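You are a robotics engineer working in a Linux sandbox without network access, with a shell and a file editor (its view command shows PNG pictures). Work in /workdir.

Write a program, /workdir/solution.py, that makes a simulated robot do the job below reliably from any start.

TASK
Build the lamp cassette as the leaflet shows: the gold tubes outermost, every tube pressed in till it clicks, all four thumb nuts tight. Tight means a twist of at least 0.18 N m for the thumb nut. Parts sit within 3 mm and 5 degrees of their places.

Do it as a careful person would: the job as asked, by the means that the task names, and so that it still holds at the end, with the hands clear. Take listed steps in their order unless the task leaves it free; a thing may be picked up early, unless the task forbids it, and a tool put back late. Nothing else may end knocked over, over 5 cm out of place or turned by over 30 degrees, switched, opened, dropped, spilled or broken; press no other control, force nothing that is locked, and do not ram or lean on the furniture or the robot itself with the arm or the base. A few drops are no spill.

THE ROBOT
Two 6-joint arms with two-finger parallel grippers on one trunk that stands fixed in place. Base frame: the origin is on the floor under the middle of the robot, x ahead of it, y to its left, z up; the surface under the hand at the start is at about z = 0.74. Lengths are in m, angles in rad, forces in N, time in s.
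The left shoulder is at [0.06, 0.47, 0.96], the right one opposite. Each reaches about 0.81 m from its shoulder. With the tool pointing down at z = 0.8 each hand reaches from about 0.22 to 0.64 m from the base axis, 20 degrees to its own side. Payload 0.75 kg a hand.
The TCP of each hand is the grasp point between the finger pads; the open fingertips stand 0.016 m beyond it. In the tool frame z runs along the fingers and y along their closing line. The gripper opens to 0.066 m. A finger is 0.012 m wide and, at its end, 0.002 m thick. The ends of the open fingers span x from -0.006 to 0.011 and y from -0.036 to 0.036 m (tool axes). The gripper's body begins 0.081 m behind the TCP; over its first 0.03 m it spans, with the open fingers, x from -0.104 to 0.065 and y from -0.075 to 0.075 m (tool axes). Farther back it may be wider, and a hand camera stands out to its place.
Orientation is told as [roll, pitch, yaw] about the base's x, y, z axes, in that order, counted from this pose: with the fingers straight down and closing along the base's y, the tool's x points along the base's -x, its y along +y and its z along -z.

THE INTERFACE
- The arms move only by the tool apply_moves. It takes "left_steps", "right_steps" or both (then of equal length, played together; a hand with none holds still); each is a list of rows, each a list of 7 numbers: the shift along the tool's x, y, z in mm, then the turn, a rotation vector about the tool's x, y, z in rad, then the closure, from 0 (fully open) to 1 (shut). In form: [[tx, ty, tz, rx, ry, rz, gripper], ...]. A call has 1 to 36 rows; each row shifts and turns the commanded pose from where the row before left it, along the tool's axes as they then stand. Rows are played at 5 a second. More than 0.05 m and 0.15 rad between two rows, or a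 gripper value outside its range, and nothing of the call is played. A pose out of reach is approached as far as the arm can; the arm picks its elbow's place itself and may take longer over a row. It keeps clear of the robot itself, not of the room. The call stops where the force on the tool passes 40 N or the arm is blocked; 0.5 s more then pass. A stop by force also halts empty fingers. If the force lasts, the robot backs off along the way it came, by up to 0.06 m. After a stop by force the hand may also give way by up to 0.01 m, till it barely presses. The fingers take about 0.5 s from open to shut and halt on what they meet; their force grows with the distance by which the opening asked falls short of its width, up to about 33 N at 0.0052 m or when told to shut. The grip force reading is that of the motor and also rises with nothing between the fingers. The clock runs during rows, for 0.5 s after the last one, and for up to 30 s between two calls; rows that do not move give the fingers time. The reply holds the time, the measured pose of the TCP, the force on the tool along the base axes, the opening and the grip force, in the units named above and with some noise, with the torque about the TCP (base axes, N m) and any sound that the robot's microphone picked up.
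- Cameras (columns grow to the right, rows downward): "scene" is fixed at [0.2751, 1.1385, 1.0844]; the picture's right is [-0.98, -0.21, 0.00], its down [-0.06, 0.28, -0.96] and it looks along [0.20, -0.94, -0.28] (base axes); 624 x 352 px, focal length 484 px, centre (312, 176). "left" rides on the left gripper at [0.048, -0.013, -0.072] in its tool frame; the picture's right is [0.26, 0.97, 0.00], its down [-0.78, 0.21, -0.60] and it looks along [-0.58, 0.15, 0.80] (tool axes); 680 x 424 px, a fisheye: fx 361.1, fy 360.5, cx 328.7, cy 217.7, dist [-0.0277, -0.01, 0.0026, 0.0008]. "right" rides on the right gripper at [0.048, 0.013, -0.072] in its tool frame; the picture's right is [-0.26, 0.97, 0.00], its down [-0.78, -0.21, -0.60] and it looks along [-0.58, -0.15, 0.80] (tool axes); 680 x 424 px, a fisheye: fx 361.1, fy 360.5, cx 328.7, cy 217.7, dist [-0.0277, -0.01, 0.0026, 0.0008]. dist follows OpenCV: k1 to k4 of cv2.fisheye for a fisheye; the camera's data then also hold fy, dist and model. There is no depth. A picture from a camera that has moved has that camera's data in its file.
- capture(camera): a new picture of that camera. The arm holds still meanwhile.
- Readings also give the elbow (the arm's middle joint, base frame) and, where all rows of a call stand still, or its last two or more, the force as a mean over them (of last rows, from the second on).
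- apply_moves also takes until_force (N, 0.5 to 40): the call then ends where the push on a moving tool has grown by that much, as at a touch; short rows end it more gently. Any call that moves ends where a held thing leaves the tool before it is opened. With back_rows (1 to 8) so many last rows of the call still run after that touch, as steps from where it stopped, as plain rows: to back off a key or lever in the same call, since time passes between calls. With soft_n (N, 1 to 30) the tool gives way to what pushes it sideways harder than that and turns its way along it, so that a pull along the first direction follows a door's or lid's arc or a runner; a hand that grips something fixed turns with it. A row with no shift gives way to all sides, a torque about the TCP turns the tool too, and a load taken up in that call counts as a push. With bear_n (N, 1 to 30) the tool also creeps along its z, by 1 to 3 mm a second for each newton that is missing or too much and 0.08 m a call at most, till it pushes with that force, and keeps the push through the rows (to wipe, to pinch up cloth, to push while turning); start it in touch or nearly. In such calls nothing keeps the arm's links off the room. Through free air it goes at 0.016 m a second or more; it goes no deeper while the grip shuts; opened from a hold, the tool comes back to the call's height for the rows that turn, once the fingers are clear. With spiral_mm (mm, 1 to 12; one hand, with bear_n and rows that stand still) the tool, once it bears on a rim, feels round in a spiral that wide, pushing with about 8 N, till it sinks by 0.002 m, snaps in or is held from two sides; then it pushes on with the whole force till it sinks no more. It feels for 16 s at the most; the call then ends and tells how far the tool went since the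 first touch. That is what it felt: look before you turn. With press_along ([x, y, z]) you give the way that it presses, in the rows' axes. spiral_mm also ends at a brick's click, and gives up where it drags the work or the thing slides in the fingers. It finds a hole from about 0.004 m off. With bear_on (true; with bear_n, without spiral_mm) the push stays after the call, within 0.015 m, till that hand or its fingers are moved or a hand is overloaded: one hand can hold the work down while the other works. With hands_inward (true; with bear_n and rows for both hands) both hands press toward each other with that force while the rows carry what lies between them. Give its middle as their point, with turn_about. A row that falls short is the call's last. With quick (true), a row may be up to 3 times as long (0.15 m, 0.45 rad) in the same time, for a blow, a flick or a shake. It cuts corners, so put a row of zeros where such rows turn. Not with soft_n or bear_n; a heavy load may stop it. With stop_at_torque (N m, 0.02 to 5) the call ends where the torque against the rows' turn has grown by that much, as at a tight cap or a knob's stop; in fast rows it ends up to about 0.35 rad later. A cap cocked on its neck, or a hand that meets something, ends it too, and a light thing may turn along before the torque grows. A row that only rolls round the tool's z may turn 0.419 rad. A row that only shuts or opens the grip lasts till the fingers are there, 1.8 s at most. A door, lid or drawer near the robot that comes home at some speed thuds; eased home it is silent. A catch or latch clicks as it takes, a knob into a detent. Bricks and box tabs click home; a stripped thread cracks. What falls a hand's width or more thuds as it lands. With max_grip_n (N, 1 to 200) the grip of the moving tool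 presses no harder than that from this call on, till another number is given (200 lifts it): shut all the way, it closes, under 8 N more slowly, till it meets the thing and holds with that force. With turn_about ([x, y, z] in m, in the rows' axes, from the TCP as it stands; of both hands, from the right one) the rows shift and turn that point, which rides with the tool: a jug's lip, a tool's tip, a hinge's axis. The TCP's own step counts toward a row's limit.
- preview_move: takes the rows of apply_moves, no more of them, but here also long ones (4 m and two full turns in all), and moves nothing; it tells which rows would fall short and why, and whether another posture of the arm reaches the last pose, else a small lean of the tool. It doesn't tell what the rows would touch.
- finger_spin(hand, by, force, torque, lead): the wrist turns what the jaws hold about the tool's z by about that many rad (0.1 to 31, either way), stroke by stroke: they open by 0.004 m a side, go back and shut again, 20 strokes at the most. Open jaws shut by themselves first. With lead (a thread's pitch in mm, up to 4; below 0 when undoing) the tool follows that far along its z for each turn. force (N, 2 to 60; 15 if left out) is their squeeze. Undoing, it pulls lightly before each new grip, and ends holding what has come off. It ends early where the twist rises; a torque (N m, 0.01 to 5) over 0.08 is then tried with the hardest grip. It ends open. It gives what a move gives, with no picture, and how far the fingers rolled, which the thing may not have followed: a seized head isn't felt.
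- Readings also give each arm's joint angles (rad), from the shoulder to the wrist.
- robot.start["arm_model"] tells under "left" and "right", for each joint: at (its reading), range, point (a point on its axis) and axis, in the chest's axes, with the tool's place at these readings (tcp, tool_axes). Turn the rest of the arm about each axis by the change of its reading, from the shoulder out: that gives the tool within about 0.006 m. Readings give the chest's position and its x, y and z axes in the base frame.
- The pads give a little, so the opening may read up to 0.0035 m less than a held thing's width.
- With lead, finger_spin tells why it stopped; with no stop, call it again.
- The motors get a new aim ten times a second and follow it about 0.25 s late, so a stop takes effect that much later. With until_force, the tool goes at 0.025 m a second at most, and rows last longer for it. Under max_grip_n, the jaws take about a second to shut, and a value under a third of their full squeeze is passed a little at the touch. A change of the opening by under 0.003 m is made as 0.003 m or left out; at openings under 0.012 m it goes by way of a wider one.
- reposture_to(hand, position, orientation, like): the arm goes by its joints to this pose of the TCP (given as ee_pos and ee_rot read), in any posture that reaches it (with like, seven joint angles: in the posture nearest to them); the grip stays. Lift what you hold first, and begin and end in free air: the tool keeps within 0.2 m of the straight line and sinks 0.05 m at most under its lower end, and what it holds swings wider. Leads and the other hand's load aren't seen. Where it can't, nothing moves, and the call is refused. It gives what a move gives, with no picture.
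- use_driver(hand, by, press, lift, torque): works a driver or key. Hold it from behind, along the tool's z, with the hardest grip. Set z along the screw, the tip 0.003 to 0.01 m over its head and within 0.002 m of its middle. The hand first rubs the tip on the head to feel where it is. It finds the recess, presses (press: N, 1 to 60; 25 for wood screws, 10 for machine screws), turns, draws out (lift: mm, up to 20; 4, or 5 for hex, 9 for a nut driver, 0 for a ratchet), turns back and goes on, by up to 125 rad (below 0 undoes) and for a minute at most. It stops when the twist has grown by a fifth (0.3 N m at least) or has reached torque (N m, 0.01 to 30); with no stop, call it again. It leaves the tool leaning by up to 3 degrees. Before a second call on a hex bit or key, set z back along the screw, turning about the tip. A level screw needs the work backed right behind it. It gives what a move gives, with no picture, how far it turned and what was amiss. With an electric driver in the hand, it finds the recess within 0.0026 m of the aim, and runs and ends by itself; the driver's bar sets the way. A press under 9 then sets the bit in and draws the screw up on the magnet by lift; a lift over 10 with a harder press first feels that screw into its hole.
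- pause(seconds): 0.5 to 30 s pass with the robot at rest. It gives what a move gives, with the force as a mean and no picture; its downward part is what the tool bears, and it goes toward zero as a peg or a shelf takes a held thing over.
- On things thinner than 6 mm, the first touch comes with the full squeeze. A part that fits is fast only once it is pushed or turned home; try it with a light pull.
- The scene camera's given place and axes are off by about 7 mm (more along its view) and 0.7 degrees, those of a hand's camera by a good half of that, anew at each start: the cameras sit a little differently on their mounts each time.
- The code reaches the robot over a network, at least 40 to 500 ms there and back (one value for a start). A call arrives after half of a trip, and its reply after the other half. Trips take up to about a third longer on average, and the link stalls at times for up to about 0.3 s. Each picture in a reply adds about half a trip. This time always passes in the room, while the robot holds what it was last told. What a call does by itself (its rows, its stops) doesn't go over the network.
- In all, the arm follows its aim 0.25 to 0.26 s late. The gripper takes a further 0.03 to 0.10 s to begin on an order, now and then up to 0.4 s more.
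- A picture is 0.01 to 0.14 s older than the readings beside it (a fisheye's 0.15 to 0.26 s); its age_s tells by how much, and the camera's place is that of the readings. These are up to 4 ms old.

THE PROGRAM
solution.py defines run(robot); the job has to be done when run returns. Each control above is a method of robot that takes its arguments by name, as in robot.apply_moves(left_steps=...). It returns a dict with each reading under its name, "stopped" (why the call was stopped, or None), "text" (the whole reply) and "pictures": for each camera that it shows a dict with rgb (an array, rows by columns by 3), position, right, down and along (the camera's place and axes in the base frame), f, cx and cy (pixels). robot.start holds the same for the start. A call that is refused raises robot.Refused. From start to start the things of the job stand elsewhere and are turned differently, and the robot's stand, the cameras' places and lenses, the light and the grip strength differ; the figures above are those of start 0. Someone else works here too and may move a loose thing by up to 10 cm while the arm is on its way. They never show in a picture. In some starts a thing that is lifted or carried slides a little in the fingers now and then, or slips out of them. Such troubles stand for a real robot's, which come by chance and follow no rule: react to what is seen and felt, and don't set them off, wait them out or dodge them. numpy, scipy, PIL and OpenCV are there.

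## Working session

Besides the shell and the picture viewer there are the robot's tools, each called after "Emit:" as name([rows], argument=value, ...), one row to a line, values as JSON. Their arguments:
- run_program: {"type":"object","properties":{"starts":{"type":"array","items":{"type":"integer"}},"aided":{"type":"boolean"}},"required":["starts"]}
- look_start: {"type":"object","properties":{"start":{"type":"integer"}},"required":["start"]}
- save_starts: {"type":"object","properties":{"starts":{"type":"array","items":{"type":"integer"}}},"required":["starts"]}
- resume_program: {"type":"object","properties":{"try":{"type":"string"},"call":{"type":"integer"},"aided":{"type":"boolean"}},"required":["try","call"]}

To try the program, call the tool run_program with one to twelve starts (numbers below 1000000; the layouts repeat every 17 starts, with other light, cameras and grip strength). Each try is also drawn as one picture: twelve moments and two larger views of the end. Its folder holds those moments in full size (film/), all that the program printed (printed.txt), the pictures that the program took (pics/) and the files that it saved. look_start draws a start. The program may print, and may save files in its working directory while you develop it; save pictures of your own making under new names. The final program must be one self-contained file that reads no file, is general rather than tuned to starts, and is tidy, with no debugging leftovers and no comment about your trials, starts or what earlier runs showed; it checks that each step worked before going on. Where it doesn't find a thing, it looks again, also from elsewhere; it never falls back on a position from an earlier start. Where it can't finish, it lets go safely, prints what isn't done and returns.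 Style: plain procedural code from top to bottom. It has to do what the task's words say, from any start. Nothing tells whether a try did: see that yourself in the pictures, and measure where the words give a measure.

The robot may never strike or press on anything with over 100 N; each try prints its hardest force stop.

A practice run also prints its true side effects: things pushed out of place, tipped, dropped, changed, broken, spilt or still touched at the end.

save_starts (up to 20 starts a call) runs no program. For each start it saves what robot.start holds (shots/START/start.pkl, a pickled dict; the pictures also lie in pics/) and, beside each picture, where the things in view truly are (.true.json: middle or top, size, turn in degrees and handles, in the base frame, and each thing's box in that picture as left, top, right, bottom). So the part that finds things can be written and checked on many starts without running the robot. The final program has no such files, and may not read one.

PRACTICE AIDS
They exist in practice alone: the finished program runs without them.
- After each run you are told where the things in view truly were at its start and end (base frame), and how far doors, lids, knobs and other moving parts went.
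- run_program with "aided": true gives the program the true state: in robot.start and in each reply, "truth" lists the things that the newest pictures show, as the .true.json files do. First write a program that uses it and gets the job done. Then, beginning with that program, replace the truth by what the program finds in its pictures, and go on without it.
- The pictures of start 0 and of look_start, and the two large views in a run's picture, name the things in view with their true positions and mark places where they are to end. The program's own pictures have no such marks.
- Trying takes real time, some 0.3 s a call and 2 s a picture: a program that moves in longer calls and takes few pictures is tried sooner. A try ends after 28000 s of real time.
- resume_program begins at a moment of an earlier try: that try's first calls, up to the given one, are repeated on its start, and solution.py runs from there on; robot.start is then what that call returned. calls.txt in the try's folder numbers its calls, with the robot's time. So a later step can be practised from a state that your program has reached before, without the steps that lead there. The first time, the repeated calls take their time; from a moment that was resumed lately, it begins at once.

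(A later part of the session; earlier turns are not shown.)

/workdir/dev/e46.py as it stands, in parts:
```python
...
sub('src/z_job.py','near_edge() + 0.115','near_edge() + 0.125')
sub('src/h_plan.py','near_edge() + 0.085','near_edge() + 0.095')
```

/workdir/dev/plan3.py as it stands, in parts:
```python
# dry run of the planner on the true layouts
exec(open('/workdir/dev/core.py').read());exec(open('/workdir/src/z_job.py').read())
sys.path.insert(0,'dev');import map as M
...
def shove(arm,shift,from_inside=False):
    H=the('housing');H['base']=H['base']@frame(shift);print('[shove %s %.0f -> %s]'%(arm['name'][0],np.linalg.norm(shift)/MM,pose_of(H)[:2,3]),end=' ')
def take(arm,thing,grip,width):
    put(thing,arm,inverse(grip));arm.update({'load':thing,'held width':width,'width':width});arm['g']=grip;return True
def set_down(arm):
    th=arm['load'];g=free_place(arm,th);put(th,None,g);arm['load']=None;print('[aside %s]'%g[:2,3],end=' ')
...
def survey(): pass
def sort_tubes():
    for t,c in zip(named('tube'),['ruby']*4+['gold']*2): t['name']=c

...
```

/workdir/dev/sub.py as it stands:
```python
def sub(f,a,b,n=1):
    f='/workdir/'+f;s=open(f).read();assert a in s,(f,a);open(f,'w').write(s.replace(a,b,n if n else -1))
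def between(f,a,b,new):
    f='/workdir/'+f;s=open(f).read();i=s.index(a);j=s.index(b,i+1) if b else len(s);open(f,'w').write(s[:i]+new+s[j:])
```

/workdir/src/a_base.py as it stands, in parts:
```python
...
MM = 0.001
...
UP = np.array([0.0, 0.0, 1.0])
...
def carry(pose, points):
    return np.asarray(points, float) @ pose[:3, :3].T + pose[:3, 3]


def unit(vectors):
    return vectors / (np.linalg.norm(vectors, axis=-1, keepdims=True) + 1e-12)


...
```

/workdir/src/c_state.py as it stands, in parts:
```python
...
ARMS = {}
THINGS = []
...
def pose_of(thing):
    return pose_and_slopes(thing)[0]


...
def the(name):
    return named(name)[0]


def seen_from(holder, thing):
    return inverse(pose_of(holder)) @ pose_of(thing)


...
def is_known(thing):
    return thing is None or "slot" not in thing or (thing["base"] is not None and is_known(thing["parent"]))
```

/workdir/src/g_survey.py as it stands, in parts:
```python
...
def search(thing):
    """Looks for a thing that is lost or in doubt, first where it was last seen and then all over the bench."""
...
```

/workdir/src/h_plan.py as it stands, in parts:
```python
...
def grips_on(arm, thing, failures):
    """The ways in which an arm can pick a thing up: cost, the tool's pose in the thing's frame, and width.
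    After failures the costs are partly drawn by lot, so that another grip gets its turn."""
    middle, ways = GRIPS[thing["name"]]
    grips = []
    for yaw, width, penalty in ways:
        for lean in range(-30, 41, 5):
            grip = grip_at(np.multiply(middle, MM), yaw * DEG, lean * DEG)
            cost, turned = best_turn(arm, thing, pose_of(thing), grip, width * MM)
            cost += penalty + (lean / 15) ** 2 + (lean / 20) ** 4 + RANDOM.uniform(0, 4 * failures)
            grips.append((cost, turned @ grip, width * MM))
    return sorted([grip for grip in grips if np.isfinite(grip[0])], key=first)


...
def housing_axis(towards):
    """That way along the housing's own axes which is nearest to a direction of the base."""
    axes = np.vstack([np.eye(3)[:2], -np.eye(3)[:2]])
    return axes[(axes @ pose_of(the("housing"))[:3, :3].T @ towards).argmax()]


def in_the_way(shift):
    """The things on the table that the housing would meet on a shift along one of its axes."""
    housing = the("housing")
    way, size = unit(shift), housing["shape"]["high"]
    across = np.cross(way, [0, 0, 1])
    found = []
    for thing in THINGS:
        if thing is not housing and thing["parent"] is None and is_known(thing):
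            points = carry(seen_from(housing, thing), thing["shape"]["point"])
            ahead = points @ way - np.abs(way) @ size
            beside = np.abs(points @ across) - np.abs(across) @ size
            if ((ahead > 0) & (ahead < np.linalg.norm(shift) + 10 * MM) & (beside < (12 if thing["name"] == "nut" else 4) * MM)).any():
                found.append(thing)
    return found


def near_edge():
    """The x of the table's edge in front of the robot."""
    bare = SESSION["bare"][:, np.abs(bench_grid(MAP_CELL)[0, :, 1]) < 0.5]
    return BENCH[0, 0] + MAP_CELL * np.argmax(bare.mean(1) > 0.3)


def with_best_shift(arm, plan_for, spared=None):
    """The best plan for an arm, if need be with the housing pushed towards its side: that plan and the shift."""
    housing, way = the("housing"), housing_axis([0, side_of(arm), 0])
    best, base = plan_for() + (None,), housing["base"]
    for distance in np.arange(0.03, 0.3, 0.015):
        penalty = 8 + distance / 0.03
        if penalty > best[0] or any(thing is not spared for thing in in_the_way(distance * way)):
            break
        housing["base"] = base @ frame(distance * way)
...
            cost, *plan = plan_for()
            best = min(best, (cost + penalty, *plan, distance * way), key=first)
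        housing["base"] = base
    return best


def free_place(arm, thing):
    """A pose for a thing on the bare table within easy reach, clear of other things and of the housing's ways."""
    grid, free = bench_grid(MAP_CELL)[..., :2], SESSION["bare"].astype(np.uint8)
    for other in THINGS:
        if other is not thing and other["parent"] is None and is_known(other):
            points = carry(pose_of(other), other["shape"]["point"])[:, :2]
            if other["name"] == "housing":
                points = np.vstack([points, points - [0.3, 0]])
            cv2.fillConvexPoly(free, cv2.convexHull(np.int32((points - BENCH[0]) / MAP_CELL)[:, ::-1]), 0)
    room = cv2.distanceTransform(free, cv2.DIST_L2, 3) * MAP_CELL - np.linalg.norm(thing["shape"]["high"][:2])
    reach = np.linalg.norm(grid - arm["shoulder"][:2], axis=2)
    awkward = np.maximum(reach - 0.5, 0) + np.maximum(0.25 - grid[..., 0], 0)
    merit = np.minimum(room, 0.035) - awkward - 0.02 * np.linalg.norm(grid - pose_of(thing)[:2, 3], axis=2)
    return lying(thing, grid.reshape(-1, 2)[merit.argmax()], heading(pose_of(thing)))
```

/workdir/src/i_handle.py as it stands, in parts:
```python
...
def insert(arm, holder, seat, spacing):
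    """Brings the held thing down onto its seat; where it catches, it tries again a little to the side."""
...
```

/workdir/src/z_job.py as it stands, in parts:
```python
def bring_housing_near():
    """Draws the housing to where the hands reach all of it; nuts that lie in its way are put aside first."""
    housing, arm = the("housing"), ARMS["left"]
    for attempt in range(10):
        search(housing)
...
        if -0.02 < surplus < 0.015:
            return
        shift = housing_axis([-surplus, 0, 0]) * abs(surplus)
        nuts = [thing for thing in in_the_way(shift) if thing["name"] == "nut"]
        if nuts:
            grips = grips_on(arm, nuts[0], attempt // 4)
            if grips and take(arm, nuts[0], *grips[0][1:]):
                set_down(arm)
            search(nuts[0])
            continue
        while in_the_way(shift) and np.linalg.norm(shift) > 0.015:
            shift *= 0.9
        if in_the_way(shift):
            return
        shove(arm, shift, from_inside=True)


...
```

```bash
cd /workdir; cat > dev/e49.py <<'E'
import sys; sys.path.insert(0,'/workdir/dev')
from sub import *
between('src/z_job.py','def bring_housing_near','def sort_tubes','''def clear_way(shift):
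    """Puts aside the nuts that lie in the housing's way."""
    for attempt in range(8):
        nuts = [thing for thing in in_the_way(shift) if thing["name"] == "nut"]
        plans = [grip + (arm, nut) for nut in nuts for arm in ARMS.values() for grip in grips_on(arm, nut, attempt // 4)]
        if not plans:
            return
        _, grip, width, arm, nut = min(plans, key=first)
        if take(arm, nut, grip, width):
            set_down(arm)
        search(nut)


def bring_housing_near():
    """Draws the housing to where the hands reach all of it, and keeps its way over to the right hand free."""
    housing = the("housing")
    for _ in range(5):
        search(housing)
        surplus = pose_of(housing)[0, 3] - max(near_edge() + 0.125, 0.36)
        if -0.02 < surplus < 0.015:
            break
        shift = first_leg(housing_axis([-surplus, 0, 0]) * abs(surplus))
        clear_way(shift)
        while in_the_way(shift) and np.linalg.norm(shift) > 0.015:
            shift *= 0.9
        if in_the_way(shift):
            break
        shove(ARMS["left"], shift, from_inside=True)
    search(housing)
    clear_way(0.25 * housing_axis([0, -1, 0]))


''')
between('src/h_plan.py','def in_the_way','def near_edge','''def in_the_way(shift, start=(0, 0, 0)):
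    """The things on the table that the housing would meet on a shift along one of its axes."""
    housing = the("housing")
    way, size = unit(shift), housing["shape"]["high"]
    across = np.cross(way, UP)
    found = []
    for thing in THINGS:
        if thing is not housing and thing["parent"] is None and is_known(thing):
            points = carry(seen_from(housing, thing), thing["shape"]["point"]) - start
            ahead = points @ way - np.abs(way) @ size
            beside = np.abs(points @ across) - np.abs(across) @ size
            margin = (12 if thing["name"] == "nut" else 4) * MM
            if ((ahead > 0) & (ahead < np.linalg.norm(shift) + 10 * MM) & (beside < margin)).any():
                found.append(thing)
    return found


def first_leg(shift):
    """A shift of the housing as it is, or the step to the side that it takes to get past a large thing."""
    def is_free(*leg):
        return all(thing["name"] == "nut" for thing in in_the_way(*leg))

    across = np.cross(unit(shift), UP)
    steps = [side * length * across for length in np.arange(15, 61, 5) * MM for side in (1, -1)]
    return next((step for step in steps if not is_free(shift) and is_free(step) and is_free(shift, step)), shift)


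''')
sub('src/h_plan.py','''        if pose_of(housing)[0, 3] > near_edge() + 0.095:
            cost, *plan = plan_for()
            best = min(best, (cost + penalty, *plan, distance * way), key=first)
''','''        overhang = max(near_edge() + 0.105 - pose_of(housing)[0, 3], 0)
        if overhang < 0.04:
            cost, *plan = plan_for()
            best = min(best, (cost + penalty + overhang / MM, *plan, distance * way), key=first)
''')
sub('src/h_plan.py','np.vstack([points, points - [0.3, 0]])','np.vstack([points, points - [0.3, 0], points - [0, 0.27]])')
sub('src/h_plan.py','for lean in range(-30, 41, 5)','for lean in range(-30, 46, 5)')
E
python3 dev/e49.py; export OMP_NUM_THREADS=1 OPENBLAS_NUM_THREADS=1; python3 dev/plan3.py - 83 89 95 > /tmp/a.txt 2>&1 & python3 dev/plan3.py - 99 120 140 > /tmp/b.txt 2>&1; wait; cat /tmp/a.txt /tmp/b.txt | sed -E 's/ [rgcn][LR]:[0-9]\/[-0-9]+\/[0-9]+//g' | cut -c1-620
```

```text
83 e220: [aside [0.33 0.41]] gL:16/20/11 gR:16/10/11 [shove l 210 -> [ 0.52 -0.12]] cR:18/20/52 [shove l 165 -> [ 0.54 -0.28]] cL:20/15/52 [shove r 300 -> [0.5  0.02]] nL:60/-5/25 [aside [0.34 0.48]] nL:62/-15/25 [aside [0.34 0.48]] nL:61/-10/25 [aside [0.34 0.48]] nL:64/-10/25 [aside [0.34 0.48]] nL:64/10/25 [aside [0.34 0.48]] nL:62/-15/25 [aside [0.34 0.48]] nL:65/-25/25 [aside [0.34 0.48]] nL:63/-10/25 [aside [0.34 0.48]] FAIL a nut part won't go into its seat ho(494 90 7) cr(487 346 -97) gu(426 -158 -113) co(540 592 104) co(515 -413 -53) nu(298 225 142) nu(278 523 -170) nu(274 351 18) nu(269 203 -133) 12s
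89 e252: [aside [0.34 0.38]] [shove l 81 -> [0.38 0.2 ]] [aside [0.45 0.66]] gR:47/-30/11 [shove l 165 -> [0.36 0.04]] nL:12/30/25 TL:0 TL:0 TL:1 TR:7  8s
95 e248: [aside [0.31 0.35]] gR:16/10/38 [shove l 195 -> [ 0.5 -0.1]] cR:13/-5/52 [shove l 135 -> [ 0.52 -0.23]] cL:63/-15/52 [aside [0.36 0.69]] cL:61/-5/52 [aside [0.36 0.69]] cL:63/0/52 [aside [0.36 0.69]] cL:64/-5/52 [aside [0.36 0.69]] cL:61/0/52 [aside [0.36 0.69]] cL:63/-10/52 [aside [0.36 0.69]] cL:66/-10/52 [aside [0.36 0.69]] cL:63/-10/52 [aside [0.36 0.69]] FAIL a cover part won't go into its seat ho(481 95 457) cr(473 346 -91) gu(406 -146 -107) co(623 609 37) co(567 -412 155) nu(298 152 -77) nu(458 614 158) nu(279 479 -104) nu(323 429 -161) 8s
99 e243: [shove l 15 -> [0.48 0.16]] [aside [0.35 0.62]] [shove l 108 -> [0.38 0.13]] gR:14/15/38 [shove l 135 -> [ 0.42 -0.  ]] nL:13/-10/25 [shove r 105 -> [0.39 0.1 ]] TL:0 TL:0 TR:0 [shove r 90 -> [0.36 0.18]] TL:0  7s
120 e287: [shove l 60 -> [0.42 0.19]] [aside [0.35 0.4 ]] gR:43/35/11 [shove l 90 -> [0.39 0.1 ]] TL:0 TR:0 TL:0 [shove l 30 -> [0.39 0.08]] TR:2  6s
140 e263: [shove l 157 -> [0.4  0.03]] cR:12/-5/52 [shove l 90 -> [ 0.37 -0.06]] nL:53/40/25 [shove r 75 -> [0.39 0.01]] TL:0 TL:0 [shove l 150 -> [ 0.35 -0.13]] TR:5 TR:0  7s
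```

```bash
cd /workdir; ls; wc -l src/*.py; cat build.sh; ls runs | tail -5
```

```text
__pycache__
build.sh
d
dev
lay.py
pics
runs
shots
solution.py
src
src_bak1
src_bak2
src_bak3
src_bak4
src_bak5
start0
v
x
   71 src/a_base.py
  134 src/b_shapes.py
  218 src/c_state.py
  225 src/d_vision.py
  221 src/e_search.py
  214 src/f_motion.py
   96 src/g_survey.py
  157 src/h_plan.py
  338 src/i_handle.py
   25 src/y_parts.py
  153 src/z_job.py
 1852 total
#!/bin/bash
# build.sh [experiment.py]: development build with logging
cd /workdir
if [ -n "$1" ]; then cat src/[a-y]_*.py x/common.py $1 dev/wrap.py > solution.py; else cat src/[a-z]_*.py dev/wrap.py > solution.py; fi
python3 -m py_compile solution.py
045_start141
045_start142
045_start143
045_start144
045_start145
```

```bash
cd /workdir; cat src/a_base.py src/b_shapes.py src/c_state.py
```

```text
"""Builds the lamp cassette: six tubes, the wire guard, two end covers and four thumb nuts.

The parts are known as small solid models. Their edges are fitted to the hand cameras' pictures, and one
Kalman filter keeps the poses of the parts together with the errors of both arms and their cameras.
"""
from itertools import compress

import cv2
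import numpy as np
from scipy.spatial.transform import Rotation

MM = 0.001
DEG = np.pi / 180
TABLE = 0.74
HANDS = ("left", "right")
UP = np.array([0.0, 0.0, 1.0])
DOWN = np.diag([-1.0, 1.0, -1.0])


# ---------------------------------------------------------------- geometry

def first(entry):
    return entry[0]


def turn(vector):
    return cv2.Rodrigues(np.asarray(vector, float))[0]


def turn_of(matrix):
    return Rotation.from_matrix(matrix[:3, :3]).as_rotvec()


def rot_y(angle):
    return turn([0, angle, 0])


def rot_z(angle):
    return turn([0, 0, angle])


def frame(place=(0, 0, 0), axes=None):
    pose = np.eye(4)
    pose[:3, 3] = place
    if axes is not None:
        pose[:3, :3] = axes
    return pose


def inverse(pose):
    return frame(-pose[:3, :3].T @ pose[:3, 3], pose[:3, :3].T)


def carry(pose, points):
    return np.asarray(points, float) @ pose[:3, :3].T + pose[:3, 3]


def unit(vectors):
    return vectors / (np.linalg.norm(vectors, axis=-1, keepdims=True) + 1e-12)


def heading(pose):
    return np.arctan2(pose[1, 0], pose[0, 0])


def twists(pose):
    """World twists (velocity at the origin, spin) of small shifts and turns along a pose's own axes."""
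    axes = pose[:3, :3]
    return np.block([[axes, np.cross(pose[:3, 3], axes.T).T], [np.zeros((3, 3)), axes]])


# ---------------------------------------------------------------- models of the parts (mm)

COLOURS = dict(table=(86, 108, 123), grey=(84, 85, 87), rail=(140, 134, 122), mirror=(175, 173, 170),
               brass=(122, 92, 40), steel=(186, 187, 189), stud=(135, 132, 130), wood=(110, 84, 54), white=(208, 202, 188),
               ruby=(138, 42, 37), gold=(130, 88, 16), tube=(135, 65, 27), yellow=(185, 140, 27), black=(48, 48, 48),
               hole=(68, 66, 60), bore=(50, 32, 12), finger=(28, 28, 28))
METALS = ("brass", "steel", "stud", "gold", "tube")
PITCH = 34.0
TUBE_IN_CRADLE = 20.7
TUBE_IN_CLIPS = 28.2
GUARD_SEAT = 38.9
COVER_SEAT = 46.1
PLATE = 1.5
STUD_X, STUD_Y, STUD_HEIGHT = 110.0, 80.0, 17.4
HOLE_X = 12.1
FINGERTIP = 15.0
TIPS = np.array([3, 0, FINGERTIP]) * MM
PADS = np.array([1.5, 0, FINGERTIP / 2]) * MM


def solid(bottom, top, colour, smooth=False):
    """A convex body between two polygons; the edges along a smooth one show only as its outline."""
    bottom, top = np.array(bottom, float) * MM, np.array(top, float) * MM
    corners = np.vstack([bottom, top])
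    centre = corners.mean(0)
    count = len(bottom)
    end = np.cross(bottom[1] - bottom[0], bottom[2] - bottom[1])
    normals = unit(np.vstack([np.cross(np.roll(bottom, -1, 0) - bottom, top - bottom), end, end]))
    anchors = np.vstack([bottom, bottom[0], top[0]])
    normals *= np.sign(((anchors - centre) * normals).sum(1))[:, None]
    edges = []
    for i in range(count):
        j = (i + 1) % count
        edges += [(bottom[i], bottom[j], normals[i], normals[count], False),
                  (top[i], top[j], normals[i], normals[count + 1], False),
                  (bottom[i], top[i], normals[i - 1], normals[i], smooth)]
    return dict(normals=normals, levels=(anchors * normals).sum(1), edges=edges, colour=colour, centre=centre,
                corners=corners, radius=np.linalg.norm(corners - centre, axis=1).max())


def rectangle(x0, x1, y0, y1, z):
    return [(x0, y0, z), (x1, y0, z), (x1, y1, z), (x0, y1, z)]


def box(x0, x1, y0, y1, z0, z1, colour):
    return solid(rectangle(x0, x1, y0, y1, z0), rectangle(x0, x1, y0, y1, z1), colour)


def rod(start, end, radius, colour, sides=16):
    across = np.linalg.svd([np.subtract(end, start)])[2][1:]
    angles = np.arange(sides) * 2 * np.pi / sides
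    ring = np.c_[np.cos(angles), np.sin(angles)] @ across * radius * (1 + 3.3 / sides ** 2)
    return solid(ring + start, ring + end, colour, smooth=True)


def shape(solids):
    """Solids with points along their edges: place, way, the two faces, smooth, solid's number, length."""
    rows = []
    for number, body in enumerate(solids):
        for start, end, face_a, face_b, smooth in body["edges"]:
            length = np.linalg.norm(end - start)
            count = int(np.ceil(length / (1.5 * MM)))
            rest = np.r_[(end - start) / length, face_a, face_b, smooth, number, length / count]
            rows.append(np.c_[start + np.outer((np.arange(count) + 0.5) / count, end - start), np.tile(rest, (count, 1))])
    rows = np.vstack(rows)
    return dict(solids=solids, point=rows[:, :3], way=rows[:, 3:6], faces=(rows[:, 6:9], rows[:, 9:12]),
                smooth=rows[:, 12] > 0, number=rows[:, 13].astype(int), length=rows[:, 14],
                lot=np.arange(len(rows)) * 0.618034 % 1, centres=np.array([b["centre"] for b in solids]),
                radii=np.array([b["radius"] for b in solids]), low=rows[:, :3].min(0), high=rows[:, :3].max(0))


def housing_shape():
    solids = [box(-97, 97, -109, 109, 0, 7, "mirror")]
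    for a in (-1, 1):
        solids += [box(a * 97, a * 125, -117.2, 117.2, 0, COVER_SEAT, "grey"),
                   box(-97, 97, a * 109, a * 117.2, 0, GUARD_SEAT, "grey"),
                   box(-68, 68, a * 114, a * 117.2, GUARD_SEAT, 47.2, "grey"),
                   box(a * 74, a * 97, -109, 109, 7, 19.8, "rail")]
        for b in (-1, 1):
            solids.append(box(a * 79.5, a * 97, b * 109, b * 117.2, GUARD_SEAT, 44.3, "grey"))
            for y in (np.arange(6) - 2.5) * PITCH:
                solids.append(box(a * 78.9, a * 91.4, y + b * 8.8, y + b * 11.4, 19.8, 31, "brass"))
    return shape(solids)


def studs_shape():
    """The two studs of one end, in the frame of the cover that goes onto them."""
    return shape([rod((HOLE_X, a * STUD_Y, 0), (HOLE_X, a * STUD_Y, STUD_HEIGHT), 2.4, "stud") for a in (-1, 1)])


def cradle_shape():
    solids = [box(-96.5, 96.5, -104, 104, 0, 8, "wood")]
    for a in (-1, 1):
        for y in (np.arange(7) - 3) * PITCH:
            solids.append(box(a * 75, a * 92.2, max(y - 8.9, -104), min(y + 8.9, 104), 8, 19.2, "wood"))
    return shape(solids)


def tube_shape(colour):
    caps = [rod((a * 73, 0, 0), (a * 95, 0, 0), 7.9, "white") for a in (-1, 1)]
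    return shape([rod((-73, 0, 0), (73, 0, 0), 5.7, colour)] + caps)


def guard_shape():
    solids = [box(-68.4, 68.4, -5.7, 5.7, 2.5, 3, "steel"), box(-19.3, 19.3, -5.5, 5.5, 3, 25, "black")]
    for a in (-1, 1):
        solids += [box(a * 68.4, a * 78.1, -112, 112, 2.5, 3, "steel"),
                   box(-68.4, 68.4, a * 104.3, a * 112, 2.5, 3, "steel")]
    for x in (np.arange(7) - 3) * 17.0:
        solids.append(rod((x, -104.3, 2), (x, 104.3, 2), 1.0, "steel", 8))
    return shape(solids)


def cover_shape():
    holes = [rod((HOLE_X, a * STUD_Y, PLATE - 0.1), (HOLE_X, a * STUD_Y, PLATE + 0.05), 2.9, "hole") for a in (-1, 1)]
    arcs = [(7.25 + (6.35 if angle < 1.6 else -6.35) + 2 * np.cos(angle), 17.2 + 2 * np.sin(angle))
            for angle in np.r_[0:90:4j, 92:180:4j] * DEG]
    crown = solid([(x, -25.2, z) for x, z in arcs], [(x, 25.2, z) for x, z in arcs], "yellow", smooth=True)
    return shape([box(-27.3, 27.3, -111.7, 111.7, 0, PLATE, "yellow"), box(-1.1, 15.6, -25.7, 25.7, PLATE, 17.2, "yellow"), crown] + holes)


def nut_shape():
    return shape([rod((0, 0, 7.5), (0, 0, 18), 12.75, "black", 24), rod((0, 0, 0), (0, 0, 7.5), 7, "brass"),
                  rod((0, 0, 17.9), (0, 0, 18.05), 4.5, "brass"), rod((0, 0, 17.9), (0, 0, 18.1), 3.1, "bore")])


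def finger_shape(side):
    """A finger with its pad at y = 0: the tapering end, and a hull round the rest."""
    sections = [(-1.9, 8.1, 0, 1.1, FINGERTIP), (-11.6, 14.8, 2.8, 13.9, -15), (-20.5, 21, 5.3, 25.5, -42),
                (-27.5, 29.5, 6.2, 34, -52), (-27.5, 29.5, 8.8, 36, -80)]
    rings = [rectangle(x0, x1, side * y0, side * y1, z) for x0, x1, y0, y1, z in sections]
    return shape([solid(lower, upper, "finger") for lower, upper in zip(rings, rings[1:])])


# ---------------------------------------------------------------- the arms and the filter

ARMS = {}
THINGS = []
FILTER = {}
JOINTS = [0, 1, 3, 4, 5, 6]


def new_states(sigmas):
    """Adds unknowns to the filter and returns their indices."""
    count = len(FILTER["x"])
    FILTER["x"] = np.r_[FILTER["x"], np.zeros(len(sigmas))]
    FILTER["P"] = np.pad(FILTER["P"], (0, len(sigmas)))
    slot = np.arange(count, count + len(sigmas))
    FILTER["P"][slot, slot] = np.square(sigmas)
    return slot


def set_up_arm(start, hand):
    model, picture = start["arm_model"][hand], start["pictures"][hand]
    points, axes = np.array(model["point"]), np.array(model["axis"])
    mirror = np.sign(axes[0][2])
    signs = np.array([mirror, 1, 1, mirror, 1, mirror])
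    upper = points[3] - points[1]
    tool = read_pose(start, hand)
    arm = dict(name=hand, signs=signs, limits=np.sort(np.array(model["range"])[JOINTS] * signs[:, None], axis=1),
               shoulder=points[1] + start["chest position"], upper=np.linalg.norm(upper),
               fore=np.linalg.norm(points[5] - points[3]), hand=np.linalg.norm(model["tcp"] - points[5]),
               kink=np.arctan2(upper @ np.cross(axes[1], [0, 0, 1]), upper[2]) - model["at"][1],
               mount=inverse(tool) @ camera_frame(picture), width=start[hand + "_grip_width"], grip=0.0, load=None,
               offset=new_states(np.array([2.5, 2, 2, 3.5, 3.5, 3.5]) * DEG), drift=new_states(DRIFT),
               sag=new_states([0.02] * 3), stand=new_states([3 * MM, 3 * MM, 2 * MM]),
               seat=new_states([2.5 * MM, 2.5 * MM, 3.5 * MM] + [0.4 * DEG] * 3), lens=new_states([5, 0.5, 4, 4, 0.008]))
    arm["q"] = arm["seen from"] = joints_for(arm, tool)
    arm.update(lags=np.zeros((2, 6)), arrival=np.zeros(6))
    arm["aim"] = arm["q"]
    arm["fingers"] = [dict(name="finger", shape=finger_shape(side), side=side, parent=arm) for side in (-1, 1)]
    ARMS[hand] = arm


DRIFT = np.array([0.1, 0.1, 0.15, 0.25, 0.25, 0.25]) * DEG


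def read_pose(reply, hand):
    return frame(reply[hand + "_ee_pos"], Rotation.from_euler("xyz", reply[hand + "_ee_rot"]).as_matrix() @ DOWN)


def camera_frame(picture):
    axes = np.array([picture["right"], picture["down"], picture["along"]]).T
    return frame(picture["position"], Rotation.from_matrix(axes).as_matrix())


def linkage(arm, q):
    """The tool's pose for these joint angles, with a point on each joint's axis and that axis."""
    waist = rot_z(q[0])
    fore = waist @ rot_y(q[1] + q[2])
    rolled = fore @ rot_z(q[3])
    axes = rolled @ rot_y(q[4]) @ rot_z(q[5])
    elbow = arm["shoulder"] + arm["upper"] * (waist @ rot_y(q[1] + arm["kink"]))[:, 2]
    wrist = elbow + arm["fore"] * fore[:, 2]
    return (frame(wrist + arm["hand"] * axes[:, 2], axes),
            np.array([arm["shoulder"], arm["shoulder"], elbow, wrist, wrist, wrist]),
            np.array([waist[:, 2], waist[:, 1], waist[:, 1], fore[:, 2], rolled[:, 1], axes[:, 2]]))


def wrist_of(arm, tool):
    return tool[:3, 3] - arm["hand"] * tool[:3, 2] - arm["shoulder"]


def joints_for(arm, tool):
    wrist, a, b = wrist_of(arm, tool), arm["upper"], arm["fore"]
    span = min(np.linalg.norm(wrist), a + b - 1e-9)
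    waist, slope = np.arctan2(wrist[1], wrist[0]), np.arctan2(np.hypot(*wrist[:2]), wrist[2])
    above = np.arccos((a * a + span * span - b * b) / (2 * a * span))
    below = np.arccos((b * b + span * span - a * a) / (2 * b * span))
    rest = (rot_z(waist) @ rot_y(slope + below)).T @ tool[:3, :3]
    return np.array([waist, slope - above - arm["kink"], above + below + arm["kink"], np.arctan2(rest[1, 2], rest[0, 2]),
                     np.arccos(np.clip(rest[2, 2], -1, 1)), np.arctan2(rest[2, 1], -rest[2, 0])])


def joint_errors(arm, q):
    """How the true joint angles differ from their readings: a matrix over the filter's state."""
    tool, points, axes = linkage(arm, q)
    errors = np.zeros((6, len(FILTER["x"])))
    errors[range(6), arm["offset"]] = errors[range(6), arm["drift"]] = 1
    errors[[1, 2, 4], arm["sag"]] = np.cross(axes, tool[:3, 3] - points)[[1, 2, 4], 2]
    return errors


def fade_drift(arm):
    """The passing part of the arm's error is forgotten as the joints leave the posture of the last picture."""
    travel = np.abs(arm["q"] - arm["seen from"])
    keep = np.exp(-(travel + 0.3 * travel.max()) / 0.5)
    slot, P = arm["drift"], FILTER["P"]
    FILTER["x"][slot] *= keep
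    P[slot] *= keep[:, None]
    P[:, slot] *= keep
    P[slot, slot] += DRIFT ** 2 * (1 - keep ** 2) + np.minimum(travel, 0.0006) ** 2
    arm["seen from"] = arm["q"]
    doubt(arm, 0.2 * min(travel.max(), 1))


def doubt(arm, degrees):
    FILTER["P"][arm["offset"], arm["offset"]] += (degrees * DEG) ** 2


def nudged(pose, slopes, slot):
    change = FILTER["x"][slot]
    slopes[:, slot] += twists(pose)
    return pose @ frame(change[:3], turn(change[3:])), slopes


def pose_and_slopes(thing):
    """The true pose of a thing or of an arm's tool, and its twist for each unknown of the filter."""
    x = FILTER["x"]
    if thing is None:
        return np.eye(4), np.zeros((6, len(x)))
    if "shoulder" in thing:
        errors = joint_errors(thing, thing["q"])
        tool, points, axes = linkage(thing, thing["q"] + errors @ x)
        slopes = np.vstack([np.cross(points, axes).T, axes.T]) @ errors
        slopes[range(3), thing["stand"]] = 1
        return frame(x[thing["stand"]]) @ tool, slopes
    pose, slopes = pose_and_slopes(thing["parent"])
    if "side" in thing:
        return pose @ frame([0, thing["side"] * thing["parent"]["width"] / 2, 0]), slopes
    return nudged(pose @ thing["base"], slopes, thing["slot"])


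def pose_of(thing):
    return pose_and_slopes(thing)[0]


def camera_and_slopes(arm):
    pose, slopes = pose_and_slopes(arm)
    return nudged(pose @ arm["mount"], slopes, arm["seat"])


def new_thing(name, model, level=0.0, period=np.pi):
    """A part; level is the height in mm of what shows of it from above, period the turn after which it looks the same."""
    thing = dict(name=name, shape=model, level=level * MM, period=period, parent=None, base=None, home=False,
                 tight=False, trust=0, slot=new_states([0.0] * 6))
    THINGS.append(thing)
    return thing


def named(*names):
    return [thing for thing in THINGS if thing["name"] in names]


def family(thing):
    return [thing] + [part for child in THINGS if child["parent"] is thing for part in family(child)]


def root_of(thing):
    return thing if thing["parent"] is None else root_of(thing["parent"])


def the(name):
    return named(name)[0]


def seen_from(holder, thing):
    return inverse(pose_of(holder)) @ pose_of(thing)


def put(thing, parent, base, shift=(0, 0, 0), tilt=(0, 0, 0)):
    """Tells the filter anew where a thing is on its parent, and by how many mm and degrees that may be off."""
    slot = thing["slot"]
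    thing.update(parent=parent, base=base)
    FILTER["x"][slot] = FILTER["P"][slot] = FILTER["P"][:, slot] = 0
    loosen(thing, shift, tilt)


def loosen(thing, shift, tilt, about=None):
    """A thing may have moved by so many mm and degrees, along its own axes or those of a given pose."""
    effect = np.diag(np.r_[np.multiply(shift, MM), np.multiply(tilt, DEG)])
    if about is not None:
        effect = np.linalg.solve(twists(pose_of(thing)), twists(about) @ effect)
    FILTER["P"][np.ix_(thing["slot"], thing["slot"])] += effect @ effect.T


def may_have_slid(thing, shift):
    loosen(thing, (shift, shift, 0), (0, 0, shift / 4 if thing["period"] else 0))


def constrain(slopes, gaps, sigmas):
    """A Kalman update: quantities with these slopes are larger by the gaps than the filter has them."""
    P = FILTER["P"]
    gain = np.linalg.solve(slopes @ P @ slopes.T + np.diag(np.square(sigmas)), slopes @ P).T
    FILTER["x"] = FILTER["x"] + gain @ gaps
    P = P - gain @ slopes @ P
    FILTER["P"] = (P + P.T) / 2


def point_slopes(slopes, point):
    return slopes[:3] + np.cross(slopes[3:].T, point).T


def forget(thing):
    thing.update({"last seen": pose_of(thing), "trust": 0})
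    put(thing, None, None)


def remember():
    return FILTER["x"].copy(), FILTER["P"].copy(), [(thing["parent"], thing["base"]) for thing in THINGS]


def recall(memory):
    FILTER.update(x=memory[0].copy(), P=memory[1].copy())
    for thing, (parent, base) in zip(THINGS, memory[2]):
        thing.update(parent=parent, base=base)


def is_known(thing):
    return thing is None or "slot" not in thing or (thing["base"] is not None and is_known(thing["parent"]))
```

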